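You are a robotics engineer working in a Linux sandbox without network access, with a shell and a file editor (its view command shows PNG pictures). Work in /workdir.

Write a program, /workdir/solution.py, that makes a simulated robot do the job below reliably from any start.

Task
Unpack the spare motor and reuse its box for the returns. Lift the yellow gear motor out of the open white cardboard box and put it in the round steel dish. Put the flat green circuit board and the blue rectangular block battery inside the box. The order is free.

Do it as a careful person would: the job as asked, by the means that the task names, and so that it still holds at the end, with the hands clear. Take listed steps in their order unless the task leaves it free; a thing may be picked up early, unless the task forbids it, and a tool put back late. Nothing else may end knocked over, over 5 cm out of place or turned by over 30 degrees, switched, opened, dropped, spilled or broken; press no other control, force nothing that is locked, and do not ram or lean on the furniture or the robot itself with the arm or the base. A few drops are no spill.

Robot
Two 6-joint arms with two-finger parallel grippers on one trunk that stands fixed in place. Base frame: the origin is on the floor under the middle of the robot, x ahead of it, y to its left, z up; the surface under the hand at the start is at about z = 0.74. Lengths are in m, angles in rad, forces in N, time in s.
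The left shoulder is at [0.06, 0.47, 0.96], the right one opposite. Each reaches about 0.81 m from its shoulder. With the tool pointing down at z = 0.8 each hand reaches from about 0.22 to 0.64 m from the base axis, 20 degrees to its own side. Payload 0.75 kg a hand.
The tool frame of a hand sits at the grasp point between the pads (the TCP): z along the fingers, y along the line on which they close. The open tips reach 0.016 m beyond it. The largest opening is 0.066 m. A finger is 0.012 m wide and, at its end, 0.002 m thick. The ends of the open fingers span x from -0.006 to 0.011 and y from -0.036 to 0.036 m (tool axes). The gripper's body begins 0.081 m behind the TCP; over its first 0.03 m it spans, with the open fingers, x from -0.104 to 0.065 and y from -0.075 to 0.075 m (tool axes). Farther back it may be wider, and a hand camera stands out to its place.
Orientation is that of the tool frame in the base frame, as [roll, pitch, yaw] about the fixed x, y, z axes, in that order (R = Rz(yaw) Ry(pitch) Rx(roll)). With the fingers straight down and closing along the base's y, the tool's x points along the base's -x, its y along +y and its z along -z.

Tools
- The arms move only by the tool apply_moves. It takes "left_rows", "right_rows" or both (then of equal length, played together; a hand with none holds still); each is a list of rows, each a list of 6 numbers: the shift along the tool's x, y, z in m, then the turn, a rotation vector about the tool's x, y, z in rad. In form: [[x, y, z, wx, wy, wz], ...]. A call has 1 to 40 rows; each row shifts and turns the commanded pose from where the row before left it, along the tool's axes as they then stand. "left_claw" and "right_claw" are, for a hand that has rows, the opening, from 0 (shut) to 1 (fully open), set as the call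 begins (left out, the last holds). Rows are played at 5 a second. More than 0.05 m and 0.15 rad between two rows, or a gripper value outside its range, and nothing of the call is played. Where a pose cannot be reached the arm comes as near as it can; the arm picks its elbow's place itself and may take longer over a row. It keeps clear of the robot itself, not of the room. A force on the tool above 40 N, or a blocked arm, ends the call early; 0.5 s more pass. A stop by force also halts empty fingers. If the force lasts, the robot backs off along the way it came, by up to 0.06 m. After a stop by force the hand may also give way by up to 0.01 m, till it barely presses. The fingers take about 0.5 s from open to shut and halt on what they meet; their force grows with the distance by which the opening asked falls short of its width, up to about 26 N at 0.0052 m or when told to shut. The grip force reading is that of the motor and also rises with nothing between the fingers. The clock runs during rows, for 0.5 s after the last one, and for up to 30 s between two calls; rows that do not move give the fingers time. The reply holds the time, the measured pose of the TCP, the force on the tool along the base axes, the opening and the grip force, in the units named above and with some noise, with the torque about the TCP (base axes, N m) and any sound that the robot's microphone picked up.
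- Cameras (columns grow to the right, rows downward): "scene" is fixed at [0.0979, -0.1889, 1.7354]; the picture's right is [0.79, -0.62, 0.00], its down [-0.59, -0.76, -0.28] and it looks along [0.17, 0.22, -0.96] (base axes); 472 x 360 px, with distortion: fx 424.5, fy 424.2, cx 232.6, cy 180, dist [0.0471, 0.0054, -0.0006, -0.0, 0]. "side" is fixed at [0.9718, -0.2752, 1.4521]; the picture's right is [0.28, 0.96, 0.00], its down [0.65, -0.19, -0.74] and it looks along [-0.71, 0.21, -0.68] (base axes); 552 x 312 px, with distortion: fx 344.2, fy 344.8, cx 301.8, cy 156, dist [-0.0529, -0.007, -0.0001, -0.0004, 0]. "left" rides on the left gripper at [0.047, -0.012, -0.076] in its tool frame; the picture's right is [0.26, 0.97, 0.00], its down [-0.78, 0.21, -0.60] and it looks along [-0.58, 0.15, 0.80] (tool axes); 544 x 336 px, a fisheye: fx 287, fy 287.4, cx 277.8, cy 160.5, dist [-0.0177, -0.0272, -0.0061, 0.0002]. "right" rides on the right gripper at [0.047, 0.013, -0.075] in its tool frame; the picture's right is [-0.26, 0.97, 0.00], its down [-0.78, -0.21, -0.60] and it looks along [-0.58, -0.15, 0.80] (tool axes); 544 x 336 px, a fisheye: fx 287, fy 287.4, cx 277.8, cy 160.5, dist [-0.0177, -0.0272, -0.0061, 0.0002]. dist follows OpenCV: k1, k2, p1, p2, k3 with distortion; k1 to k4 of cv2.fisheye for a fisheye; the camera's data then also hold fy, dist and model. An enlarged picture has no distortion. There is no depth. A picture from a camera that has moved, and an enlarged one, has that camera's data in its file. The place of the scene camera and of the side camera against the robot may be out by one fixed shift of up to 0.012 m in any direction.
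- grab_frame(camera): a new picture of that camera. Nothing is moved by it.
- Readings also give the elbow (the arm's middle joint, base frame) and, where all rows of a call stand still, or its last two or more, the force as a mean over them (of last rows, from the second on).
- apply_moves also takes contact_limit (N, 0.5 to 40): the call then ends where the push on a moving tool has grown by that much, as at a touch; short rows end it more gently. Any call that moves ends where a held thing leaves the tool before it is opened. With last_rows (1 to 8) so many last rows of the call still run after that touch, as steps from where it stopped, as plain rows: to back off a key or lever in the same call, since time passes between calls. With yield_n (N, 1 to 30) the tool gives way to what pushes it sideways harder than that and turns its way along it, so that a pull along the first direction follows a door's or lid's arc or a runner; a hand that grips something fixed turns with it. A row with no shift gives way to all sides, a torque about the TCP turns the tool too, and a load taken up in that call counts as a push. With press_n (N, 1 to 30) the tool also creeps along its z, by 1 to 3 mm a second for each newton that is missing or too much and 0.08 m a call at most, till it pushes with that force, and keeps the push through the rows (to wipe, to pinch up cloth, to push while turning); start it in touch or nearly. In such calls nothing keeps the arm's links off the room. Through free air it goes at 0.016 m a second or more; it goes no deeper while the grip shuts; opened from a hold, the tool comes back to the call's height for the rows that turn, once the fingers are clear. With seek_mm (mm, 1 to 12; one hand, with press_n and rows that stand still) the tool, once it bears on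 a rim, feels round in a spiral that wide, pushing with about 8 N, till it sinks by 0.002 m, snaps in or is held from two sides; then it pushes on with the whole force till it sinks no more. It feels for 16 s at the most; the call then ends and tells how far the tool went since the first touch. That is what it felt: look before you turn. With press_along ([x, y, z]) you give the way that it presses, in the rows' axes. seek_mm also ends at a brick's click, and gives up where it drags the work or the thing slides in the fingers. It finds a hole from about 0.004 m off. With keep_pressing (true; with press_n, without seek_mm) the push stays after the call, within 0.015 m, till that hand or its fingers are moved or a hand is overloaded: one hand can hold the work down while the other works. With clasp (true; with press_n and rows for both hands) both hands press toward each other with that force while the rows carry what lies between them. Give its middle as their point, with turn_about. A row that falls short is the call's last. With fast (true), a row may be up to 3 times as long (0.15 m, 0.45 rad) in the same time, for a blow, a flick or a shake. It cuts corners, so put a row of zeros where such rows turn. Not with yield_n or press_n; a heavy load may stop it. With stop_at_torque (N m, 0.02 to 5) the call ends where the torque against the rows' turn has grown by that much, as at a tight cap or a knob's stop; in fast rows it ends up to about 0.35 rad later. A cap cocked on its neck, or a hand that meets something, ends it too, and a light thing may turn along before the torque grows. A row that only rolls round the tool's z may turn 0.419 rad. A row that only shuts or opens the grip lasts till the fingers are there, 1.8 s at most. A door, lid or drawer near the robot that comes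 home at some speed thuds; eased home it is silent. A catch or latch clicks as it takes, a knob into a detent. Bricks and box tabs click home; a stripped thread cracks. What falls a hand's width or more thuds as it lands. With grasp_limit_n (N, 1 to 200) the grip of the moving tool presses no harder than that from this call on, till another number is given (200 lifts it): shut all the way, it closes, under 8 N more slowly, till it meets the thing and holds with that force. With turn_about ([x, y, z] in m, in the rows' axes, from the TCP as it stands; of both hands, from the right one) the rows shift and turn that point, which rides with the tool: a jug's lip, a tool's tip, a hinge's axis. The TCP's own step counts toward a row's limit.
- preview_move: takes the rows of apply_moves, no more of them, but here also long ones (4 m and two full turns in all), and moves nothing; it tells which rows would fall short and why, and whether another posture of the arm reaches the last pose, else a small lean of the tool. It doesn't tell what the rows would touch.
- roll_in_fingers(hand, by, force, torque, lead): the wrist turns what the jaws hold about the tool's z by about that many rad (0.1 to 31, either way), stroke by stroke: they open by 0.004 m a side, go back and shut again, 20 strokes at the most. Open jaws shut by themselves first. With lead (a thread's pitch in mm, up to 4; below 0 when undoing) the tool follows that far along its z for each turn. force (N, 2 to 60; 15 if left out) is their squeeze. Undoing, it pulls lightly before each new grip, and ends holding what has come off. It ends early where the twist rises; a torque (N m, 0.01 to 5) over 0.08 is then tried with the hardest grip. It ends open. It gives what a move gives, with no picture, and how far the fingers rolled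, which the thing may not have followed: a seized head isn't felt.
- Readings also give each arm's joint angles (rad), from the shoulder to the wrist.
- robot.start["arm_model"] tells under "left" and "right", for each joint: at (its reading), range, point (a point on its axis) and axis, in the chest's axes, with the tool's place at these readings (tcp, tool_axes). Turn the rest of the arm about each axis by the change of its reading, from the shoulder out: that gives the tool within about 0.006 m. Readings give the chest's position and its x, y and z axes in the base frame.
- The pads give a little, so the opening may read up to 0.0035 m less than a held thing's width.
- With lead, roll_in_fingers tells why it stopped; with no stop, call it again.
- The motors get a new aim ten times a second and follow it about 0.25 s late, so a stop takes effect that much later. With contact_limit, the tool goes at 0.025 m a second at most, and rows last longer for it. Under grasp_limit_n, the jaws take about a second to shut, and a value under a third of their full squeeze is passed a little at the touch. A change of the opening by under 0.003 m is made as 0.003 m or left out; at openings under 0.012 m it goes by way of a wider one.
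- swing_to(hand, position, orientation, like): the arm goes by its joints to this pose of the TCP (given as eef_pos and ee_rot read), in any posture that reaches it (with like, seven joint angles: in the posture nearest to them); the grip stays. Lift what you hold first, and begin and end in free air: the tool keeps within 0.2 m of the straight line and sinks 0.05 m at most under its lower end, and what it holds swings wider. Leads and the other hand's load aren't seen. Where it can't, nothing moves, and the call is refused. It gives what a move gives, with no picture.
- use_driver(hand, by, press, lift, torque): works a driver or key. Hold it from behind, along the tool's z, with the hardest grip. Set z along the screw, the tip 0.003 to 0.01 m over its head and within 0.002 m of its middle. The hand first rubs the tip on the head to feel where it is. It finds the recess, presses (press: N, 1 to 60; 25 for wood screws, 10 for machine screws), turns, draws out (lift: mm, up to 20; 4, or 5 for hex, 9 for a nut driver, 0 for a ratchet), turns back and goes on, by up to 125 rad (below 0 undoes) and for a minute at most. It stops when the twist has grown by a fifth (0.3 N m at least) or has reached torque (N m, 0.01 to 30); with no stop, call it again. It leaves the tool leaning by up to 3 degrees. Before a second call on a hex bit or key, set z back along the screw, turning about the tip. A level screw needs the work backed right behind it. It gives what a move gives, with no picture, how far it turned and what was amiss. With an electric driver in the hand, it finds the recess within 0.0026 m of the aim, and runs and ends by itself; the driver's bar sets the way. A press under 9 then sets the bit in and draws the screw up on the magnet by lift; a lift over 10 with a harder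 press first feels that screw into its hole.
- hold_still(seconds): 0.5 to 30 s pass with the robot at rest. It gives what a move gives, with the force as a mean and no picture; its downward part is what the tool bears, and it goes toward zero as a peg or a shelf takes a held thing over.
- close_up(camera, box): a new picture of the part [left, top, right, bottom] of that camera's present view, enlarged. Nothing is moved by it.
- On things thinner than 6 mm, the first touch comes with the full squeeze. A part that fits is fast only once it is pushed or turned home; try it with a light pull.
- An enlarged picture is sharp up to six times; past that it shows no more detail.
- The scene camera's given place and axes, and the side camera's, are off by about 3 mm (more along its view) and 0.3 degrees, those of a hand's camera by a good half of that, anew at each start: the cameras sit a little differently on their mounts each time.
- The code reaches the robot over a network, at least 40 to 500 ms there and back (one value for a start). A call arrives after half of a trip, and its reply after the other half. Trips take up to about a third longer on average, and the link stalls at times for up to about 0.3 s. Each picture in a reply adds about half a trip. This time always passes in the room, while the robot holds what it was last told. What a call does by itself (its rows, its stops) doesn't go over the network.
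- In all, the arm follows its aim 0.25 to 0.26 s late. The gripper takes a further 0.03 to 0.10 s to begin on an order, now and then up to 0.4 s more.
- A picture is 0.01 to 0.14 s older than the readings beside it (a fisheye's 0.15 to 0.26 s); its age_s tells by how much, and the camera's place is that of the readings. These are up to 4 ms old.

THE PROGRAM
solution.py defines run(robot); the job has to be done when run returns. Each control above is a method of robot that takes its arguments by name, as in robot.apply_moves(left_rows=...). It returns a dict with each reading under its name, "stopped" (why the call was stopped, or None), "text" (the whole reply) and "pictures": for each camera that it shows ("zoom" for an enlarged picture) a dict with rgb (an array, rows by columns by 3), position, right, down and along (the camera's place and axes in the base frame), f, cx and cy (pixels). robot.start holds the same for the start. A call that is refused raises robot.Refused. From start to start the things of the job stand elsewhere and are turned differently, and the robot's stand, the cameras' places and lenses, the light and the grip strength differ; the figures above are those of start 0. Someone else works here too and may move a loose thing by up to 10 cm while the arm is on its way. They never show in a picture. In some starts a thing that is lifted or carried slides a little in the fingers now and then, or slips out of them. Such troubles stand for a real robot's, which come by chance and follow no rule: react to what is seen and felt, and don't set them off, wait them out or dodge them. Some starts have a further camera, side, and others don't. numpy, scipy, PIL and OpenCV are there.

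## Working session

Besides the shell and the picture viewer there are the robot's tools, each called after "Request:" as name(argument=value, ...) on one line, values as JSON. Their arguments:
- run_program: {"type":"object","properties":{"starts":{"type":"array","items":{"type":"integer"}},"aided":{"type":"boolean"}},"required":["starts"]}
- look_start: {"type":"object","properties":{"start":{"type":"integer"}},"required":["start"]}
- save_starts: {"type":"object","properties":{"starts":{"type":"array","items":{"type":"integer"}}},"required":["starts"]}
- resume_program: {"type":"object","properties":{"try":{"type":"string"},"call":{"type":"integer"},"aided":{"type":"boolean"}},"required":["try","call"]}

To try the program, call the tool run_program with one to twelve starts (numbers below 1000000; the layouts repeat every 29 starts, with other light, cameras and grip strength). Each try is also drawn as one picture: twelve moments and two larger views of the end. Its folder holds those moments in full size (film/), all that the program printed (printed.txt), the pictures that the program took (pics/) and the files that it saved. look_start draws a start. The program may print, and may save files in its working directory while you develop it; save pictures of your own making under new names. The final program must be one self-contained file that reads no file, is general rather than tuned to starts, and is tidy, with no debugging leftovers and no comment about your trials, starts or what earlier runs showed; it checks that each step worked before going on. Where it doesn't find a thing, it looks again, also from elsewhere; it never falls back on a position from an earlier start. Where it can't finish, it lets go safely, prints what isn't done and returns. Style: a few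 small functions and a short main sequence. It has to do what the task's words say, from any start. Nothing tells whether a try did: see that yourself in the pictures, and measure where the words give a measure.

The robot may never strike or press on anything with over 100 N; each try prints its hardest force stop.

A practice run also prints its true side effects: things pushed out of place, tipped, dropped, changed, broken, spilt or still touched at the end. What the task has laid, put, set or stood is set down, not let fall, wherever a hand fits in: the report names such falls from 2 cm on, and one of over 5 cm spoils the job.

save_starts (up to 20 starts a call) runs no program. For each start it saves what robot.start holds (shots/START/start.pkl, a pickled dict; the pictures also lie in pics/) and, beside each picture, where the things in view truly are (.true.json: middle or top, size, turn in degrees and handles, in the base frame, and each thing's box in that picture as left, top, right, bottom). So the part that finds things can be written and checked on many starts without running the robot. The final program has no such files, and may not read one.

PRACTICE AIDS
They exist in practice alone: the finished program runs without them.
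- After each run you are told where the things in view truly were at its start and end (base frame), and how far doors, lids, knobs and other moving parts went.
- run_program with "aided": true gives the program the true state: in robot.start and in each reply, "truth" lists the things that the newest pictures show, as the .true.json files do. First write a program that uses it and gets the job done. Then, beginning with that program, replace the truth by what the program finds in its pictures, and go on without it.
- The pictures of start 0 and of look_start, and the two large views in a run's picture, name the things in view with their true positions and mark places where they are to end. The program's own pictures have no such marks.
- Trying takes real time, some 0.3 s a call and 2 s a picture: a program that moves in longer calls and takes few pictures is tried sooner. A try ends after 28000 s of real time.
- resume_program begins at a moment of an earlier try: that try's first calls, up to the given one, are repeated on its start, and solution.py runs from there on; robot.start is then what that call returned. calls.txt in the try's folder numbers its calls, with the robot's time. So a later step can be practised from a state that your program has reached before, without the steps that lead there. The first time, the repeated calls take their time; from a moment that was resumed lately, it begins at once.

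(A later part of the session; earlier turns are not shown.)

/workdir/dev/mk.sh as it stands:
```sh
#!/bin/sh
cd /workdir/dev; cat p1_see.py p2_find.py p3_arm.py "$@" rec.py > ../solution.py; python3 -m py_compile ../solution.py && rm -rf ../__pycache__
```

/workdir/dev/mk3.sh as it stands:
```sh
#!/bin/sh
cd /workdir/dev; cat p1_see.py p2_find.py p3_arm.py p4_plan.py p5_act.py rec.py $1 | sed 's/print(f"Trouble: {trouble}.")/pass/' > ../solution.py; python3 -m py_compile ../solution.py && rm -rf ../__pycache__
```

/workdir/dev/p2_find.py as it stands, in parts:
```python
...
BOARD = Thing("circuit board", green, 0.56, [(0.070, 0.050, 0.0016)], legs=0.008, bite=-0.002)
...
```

```bash
cd /workdir/runs/043_start172; grep -v "^      [0-9]\|look\|rim\|elsewhere\|err box\|err dish\|locate box\|locate dish" dbg.txt | cut -c1-200 | head -120
```

```text
   locate circuit board [((0.91), [0.578, 0.011], None), ((0.46), [0.564, 0.112], None)]
      err circuit board [0.5 4.3] 0 true [0.578, 0.007, 0.746] -10.0 0
   locate motor [((0.95), [0.307, -0.063], 'box'), ((0.17), [0.588, -0.004], None)]
      err motor [ 9.6 -2.2] 0 true [0.309, -0.073, 0.766] -135.0 0
   locate battery [((0.89), [0.313, -0.352], None), ((0.63), [0.319, -0.356], None), ((0.61), [0.315, -0.351], None)]
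      err battery [1.  1.7] 4 true [0.312, -0.354, 0.764] -72.0 0
ways circuit board [((8.1), 'left', -34), ((8.7), 'left', None), ((10.2), 'right', 57), ((31.6), 'left', None), ((39.0), 'right', None)]
   locate circuit board [((0.83), [0.578, 0.012], None), ((0.78), [0.58, 0.011], None), ((0.24), [0.575, 0.104], None)]
      err circuit board [0.1 4.6] 0 true [0.578, 0.007, 0.746] -10.0 0
   locate circuit board [((0.86), [0.578, 0.011], None), ((0.84), [0.578, 0.011], None), ((0.17), [0.591, 0.12], None)]
      err circuit board [0.5 4.3] 1 true [0.578, 0.007, 0.746] -10.0 0
  pull [-0.02   0.015  0.   ] -0.7 0.692 0.5
   locate circuit board [((0.86), [0.557, 0.027], None), ((0.85), [0.557, 0.026], None), ((0.26), [0.565, 0.11], None)]
      err circuit board [-0.2  4.8] 0 true [0.557, 0.022, 0.746] -45.0 0
ways circuit board [((4.5), 'left', None), ((6.8), 'left', 16), ((9.8), 'right', -90), ((23.2), 'left', None)]
   locate circuit board [((0.88), [0.557, 0.027], None), ((0.83), [0.558, 0.027], None), ((0.29), [0.571, 0.104], None)]
      err circuit board [0.2 5.1] 0 true [0.557, 0.022, 0.746] -45.0 0
  grasp 2.5 [0.0016 0.0002 0.0165]
   locate circuit board [((0.84), [0.558, 0.027], None), ((0.82), [0.557, 0.026], None), ((0.19), [0.566, 0.113], None)]
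      err circuit board [0.6 4.5] 0 true [0.557, 0.022, 0.746] -45.0 0
  grasp 2.5 [-0.002  -0.0002  0.0165]
  gripped circuit board 0.0491
LIFTED 0 0.0491
  call 65 None ['heard: thud']
DROPPED part 0.6 ([0.422, -0.026, 0.753], 11)
TROUBLE 67 test drop
   locate circuit board [((0.66), [0.425, -0.02], None), ((0.66), [0.42, -0.023], None), ((0.46), [0.564, 0.112], None)]
      err circuit board [2.9 6. ] 2 true [0.422, -0.026, 0.753] -64.0 11
ways circuit board [((4.4), 'right', None), ((4.9), 'left', None), ((5.2), 'right', None), ((5.9), 'left', -25), ((7.1), 'right', -50), ((12.1), 'left', None)]
   locate circuit board [((0.67), [0.423, -0.023], None), ((0.65), [0.42, -0.019], None), ((0.52), [0.419, -0.018], None)]
      err circuit board [1.  3.2] 0 true [0.422, -0.026, 0.753] -64.0 11
  grasp 2.7 [-0.0024 -0.0007  0.0165]
   locate circuit board [((0.66), [0.423, -0.023], None), ((0.6), [0.42, -0.019], None), ((0.58), [0.43, -0.036], None)]
      err circuit board [1.5 2.6] 0 true [0.422, -0.026, 0.753] -64.0 11
  grasp 5.9 [-0.0029 -0.0011  0.0166]
TROUBLE 88 something is in the hand's way
   locate circuit board [((0.69), [0.425, -0.02], None), ((0.68), [0.419, -0.023], None), ((0.46), [0.564, 0.111], None)]
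      err circuit board [2.7 6.2] 5 true [0.422, -0.026, 0.753] -64.0 11
ways circuit board [((4.7), 'left', None), ((4.7), 'right', None), ((5.8), 'left', -25), ((6.6), 'right', 34), ((7.1), 'right', None), ((13.0), 'left', None)]
   locate circuit board [((0.78), [0.423, -0.023], None), ((0.73), [0.421, -0.018], None), ((0.59), [0.422, -0.021], None)]
      err circuit board [1.  3.2] 1 true [0.422, -0.026, 0.753] -64.0 11
  grasp 0.3 [ 0.0029 -0.0002  0.0157]
   locate circuit board [((0.71), [0.419, -0.009], None), ((0.67), [0.427, -0.026], None), ((0.45), [0.42, -0.021], None)]
      err circuit board [-3.5 16.9] 8 true [0.422, -0.026, 0.753] -64.0 11
  grasp 8.9 [ 0.0189 -0.0008  0.0164]
TROUBLE 106 the circuit board lies otherwise than it did
   locate circuit board [((0.68), [0.425, -0.02], None), ((0.68), [0.419, -0.024], None), ((0.46), [0.564, 0.112], None)]
      err circuit board [2.7 6.2] 5 true [0.422, -0.026, 0.753] -64.0 11
ways circuit board [((4.7), 'right', None), ((5.7), 'left', -25), ((6.8), 'right', -52), ((7.1), 'right', None), ((7.6), 'left', None), ((12.9), 'left', None)]
   locate circuit board [((0.6), [0.424, -0.02], None), ((0.47), [0.422, -0.022], None)]
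      err circuit board [2.  5.7] -1 true [0.422, -0.026, 0.753] -64.0 11
  grasp 5.6 [ 0.0023 -0.0009  0.0165]
TROUBLE 121 the circuit board lies otherwise than it did
ways circuit board [((5.3), 'right', 87), ((6.0), 'right', None), ((6.6), 'left', -30), ((8.3), 'right', None), ((9.1), 'left', None), ((24.8), 'left', None)]
   locate circuit board [((0.69), [0.421, -0.024], None), ((0.66), [0.424, -0.021], None), ((0.58), [0.423, -0.02], None)]
      err circuit board [-0.9  1.9] 1 true [0.422, -0.026, 0.753] -64.0 11
   locate circuit board [((0.76), [0.422, -0.024], None), ((0.68), [0.418, -0.027], None), ((0.59), [0.424, -0.021], None)]
      err circuit board [-0.4  1.7] 2 true [0.422, -0.026, 0.753] -64.0 11
  pull [-0.01  0.01  0.  ] 0.7 0.574 0.9
  call 131 stopped in row 3 (right hand): the force on the tool changed by as much as was asked; the commanded pose now lies on the row's line, as far along as the tool got ["stopped in row 3 (right h
   locate circuit board [((0.71), [0.427, -0.005], None), ((0.65), [0.429, -0.005], None), ((0.65), [0.429, -0.003], None)]
      err circuit board [-1.5  3.4] -1 true [0.429, -0.008, 0.751] -65.0 8
ways circuit board [((4.6), 'left', None), ((5.0), 'left', None), ((5.5), 'left', -16), ((5.7), 'right', -67), ((6.2), 'right', None), ((6.7), 'right', None)]
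   locate circuit board [((0.77), [0.43, -0.004], None), ((0.76), [0.43, -0.004], None), ((0.67), [0.429, -0.005], None)]
      err circuit board [0.7 3.6] 1 true [0.429, -0.008, 0.751] -65.0 8
  grasp 0.9 [ 0.0041 -0.      0.0145]
   locate circuit board [((0.75), [0.432, -0.005], None), ((0.66), [0.429, -0.004], None), ((0.6), [0.437, -0.01], None)]
      err circuit board [3.3 2.7] 0 true [0.429, -0.008, 0.751] -65.0 8
  grasp 10.9 [ 0.0129 -0.0016  0.0158]
  gripped circuit board 0.0491
LIFTED 1 0.0491
  call 163 None ['heard: thud']
DROPPED part 0.4 ([0.367, -0.039, 0.764], 69)
TROUBLE 165 test drop
   locate circuit board [((0.46), [0.564, 0.112], None), ((0.39), [0.552, 0.105], None)]
   inside circuit board 0.0
   locate circuit board []
   inside circuit board 0.0
   locate circuit board [((0.27), [0.566, 0.108], None), ((0.26), [0.553, 0.11], None)]
   inside circuit board 0.0
   locate circuit board [((0.46), [0.565, 0.108], None), ((0.41), [0.552, 0.113], None)]
   inside circuit board 0.0
   locate circuit board [((0.22), [0.535, 0.098], None), ((0.2), [0.563, 0.106], None)]
   inside circuit board 0.0
   locate circuit board []
   inside circuit board 0.0
   locate circuit board []
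   inside circuit board 0.0
   locate circuit board []
   inside circuit board 0.0
   locate circuit board []
   inside circuit board 0.0
   locate circuit board [((0.18), [0.578, 0.125], None), ((0.17), [0.543, 0.098], None)]
   inside circuit board 0.0
   locate circuit board [((0.26), [0.563, 0.107], None), ((0.21), [0.568, 0.109], None)]
   inside circuit board 0.0
TROUBLE 196 the circuit board can't be found
   locate circuit board [((0.46), [0.564, 0.112], None), ((0.4), [0.552, 0.105], None)]
   inside circuit board 0.0
   locate circuit board []
   inside circuit board 0.0
   locate circuit board [((0.25), [0.565, 0.108], None), ((0.24), [0.553, 0.11], None)]
   inside circuit board 0.0
   locate circuit board [((0.45), [0.566, 0.107], None), ((0.41), [0.553, 0.114], None)]
   inside circuit board 0.0
   locate circuit board [((0.19), [0.542, 0.095], None), ((0.18), [0.564, 0.107], None)]
   inside circuit board 0.0
   locate circuit board []
   inside circuit board 0.0
   locate circuit board []
   inside circuit board 0.0
   locate circuit board []
   inside circuit board 0.0
   locate circuit board []
   inside circuit board 0.0
   locate circuit board [((0.17), [0.58, 0.126], None), ((0.16), [0.565, 0.114], None)]
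   inside circuit board 0.0
   locate circuit board [((0.29), [0.563, 0.107], None), ((0.21), [0.563, 0.106], None)]
   inside circuit board 0.0
TROUBLE 226 the circuit board can't be found
```

View /workdir/runs/043_start172/film.png

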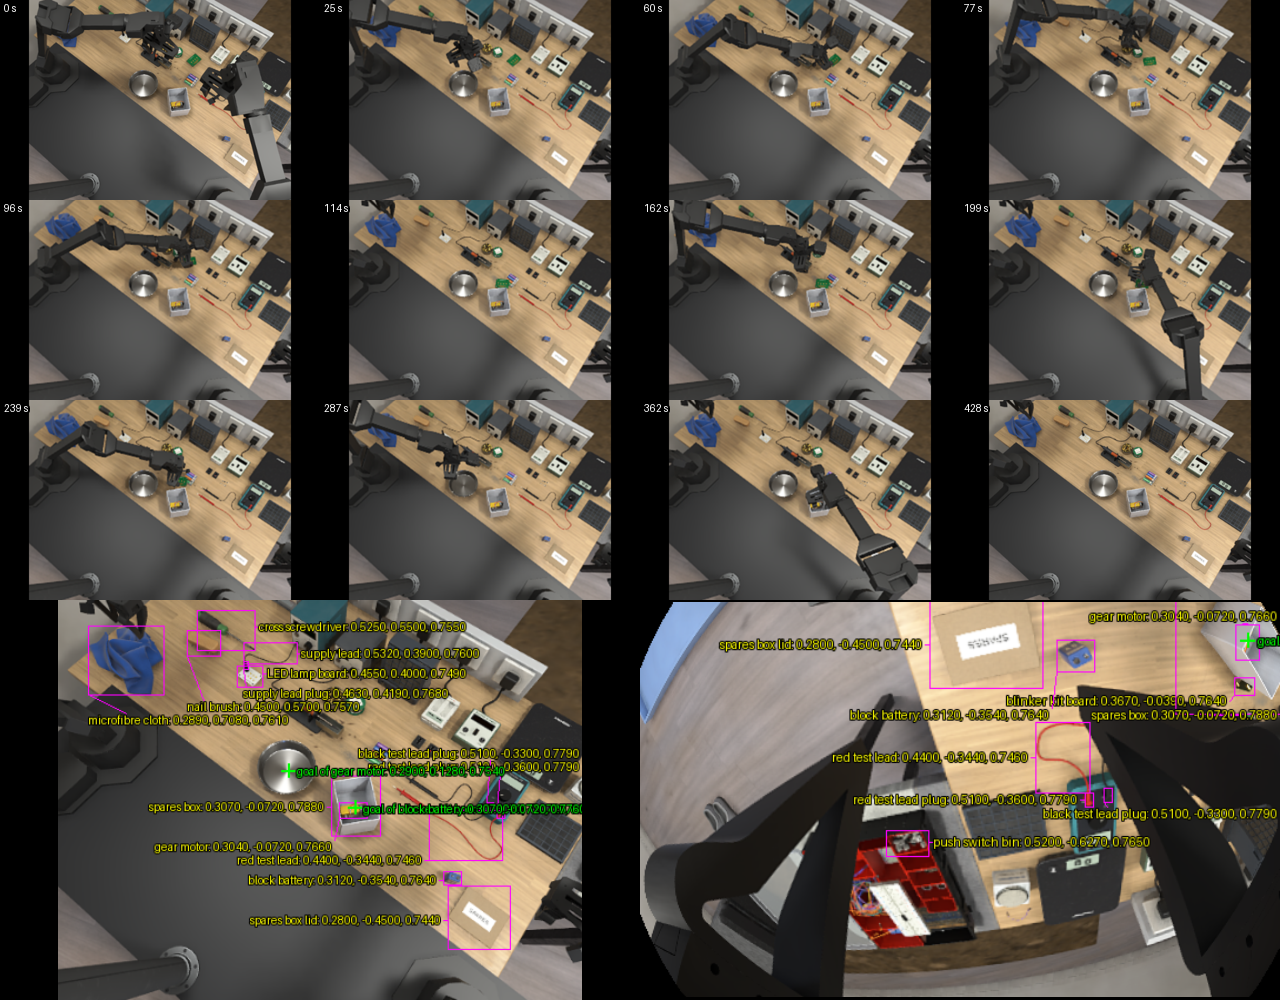

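```bash
cd /workdir/dev; grep -n "TROUBLE" ../runs/041_start159/dbg.txt | head -3; sed -n 90,104p ../runs/041_start159/calls.txt | cut -c1-110; cat > fell.py <<'E'

BOARD.fallen = True
E
./mk3.sh fell.py
```

```text
131:TROUBLE 107 the circuit board slipped out of the fingers
143:TROUBLE 121 the circuit board doesn't show where it was
160:TROUBLE 136 the circuit board doesn't show where it was
90 143.4 s apply_moves
91 143.6 s grab_frame
92 146.5 s apply_moves
93 146.6 s grab_frame
94 148.5 s apply_moves
95 149.7 s apply_moves
96 150.9 s apply_moves
97 151.9 s apply_moves
98 152.9 s apply_moves
99 154.0 s apply_moves
100 155.2 s apply_moves
101 156.6 s apply_moves
102 157.4 s apply_moves
103 158.2 s apply_moves
104 159.4 s apply_moves
```

Request:
resume_program(try="041_start159", call=107, aided=true)

```text
start 159: the program ran to its end; ended at 385 s after 145 calls; force stops 0; side effects: none; picture: runs/044_start159/film.png
truly, at the start (base frame, m): gear motor middle [0.415, 0.061, 0.766], turned 90.0 degrees; parts dish top [0.312, 0.313, 0.754], turned 38.0 degrees; blinker kit board middle [0.614, 0.044, 0.746], turned -91.0 degrees; spares box middle [0.413, 0.058, 0.788], turned 90.0 degrees; block battery middle [0.301, -0.257, 0.764], turned -53.0 degrees; soldering iron middle [0.506, 0.236, 0.78], turned -90.0 degrees; steel parts dish middle [0.312, 0.313, 0.761], turned 38.0 degrees; foam pad middle [0.413, 0.058, 0.748], turned 90.0 degrees; iron stand middle [0.505, 0.222, 0.763], turned -90.0 degrees; tin of brass wool middle [0.59, 0.215, 0.755], turned -90.0 degrees; green rechargeable cell middle [0.496, 0.0, 0.748], turned -90.0 degrees; red probe middle [0.478, -0.115, 0.745], turned -90.0 degrees; orange rechargeable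 cell middle [0.511, 0.0, 0.748], turned -90.0 degrees; reel of solder middle [0.607, 0.15, 0.755], turned 150.0 degrees; blue rechargeable cell middle [0.526, 0.0, 0.748], turned -90.0 degrees; cell tray middle [0.52, 0.0, 0.744], turned -90.0 degrees
truly, at the end (base frame, m): gear motor middle [0.325, 0.312, 0.766], turned 50.0 degrees; parts dish top [0.312, 0.313, 0.754], turned 38.0 degrees; blinker kit board middle [0.416, 0.057, 0.753], turned 0.0 degrees; spares box middle [0.415, 0.054, 0.788], turned 89.0 degrees; block battery middle [0.415, 0.024, 0.76], turned 0.0 degrees; spares box lid middle [0.33, -0.4, 0.744], turned -90.0 degrees; steel parts dish middle [0.312, 0.313, 0.761], turned 38.0 degrees; supply lead plug middle [0.513, 0.469, 0.768], turned -90.0 degrees; LED lamp board middle [0.505, 0.45, 0.749], turned -90.0 degrees; nail brush middle [0.5, 0.62, 0.757], turned -80.0 degrees; microfibre cloth middle [0.339, 0.758, 0.761], its own corners [[0.384, 0.861, 0.743], [0.42, 0.745, 0.743], [0.289, 0.628, 0.743], [0.339, 0.817, 0.804]], 28% lying open; push switch middle [0.557, -0.578, 0.779], turned -180.0 degrees; soldering iron middle [0.491, 0.247, 0.78], turned -93.0 degrees; red test lead middle [0.49, -0.294, 0.746]; push switch middle [0.558, -0.594, 0.774], turned 118.0 degrees
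truly, parts that move: meter dial turns from 0 (shut) to 270 (open) degrees: 0 at the start, 0 to 0 on the way, 0 at the end; voltage dial turns from 0 (shut) to 270 (open) degrees: 0 at the start, 0 to 0 on the way, 0 at the end; heat dial turns from 0 (shut) to 270 (open) degrees: 0 at the start, 0 to 0 on the way, 0 at the end; fan power key slides from 0 (shut) to 2 (open) mm: -0 at the start, -0 to -0 on the way, -0 at the end; station power key slides from 0 (shut) to 2 (open) mm: -0 at the start, -0 to -0 on the way, -0 at the end; fan rotor turns from 0 (shut) to 360 (open) degrees: 0 at the start, 0 to 0 on the way, 0 at the end; switch plunger slides from 0 (shut) to 2 (open) mm: -0 at the start, -0 to -0 on the way, -0 at the end; motor axle turns from 0 (shut) to 360 (open) degrees: -0 at the start, -0 to -0 on the way, -0 at the end
```

```bash
cd /workdir/dev; ./mk.sh p4_plan.py p5_act.py; cp ../solution.py build_045.py
```

```text
(no output)
```

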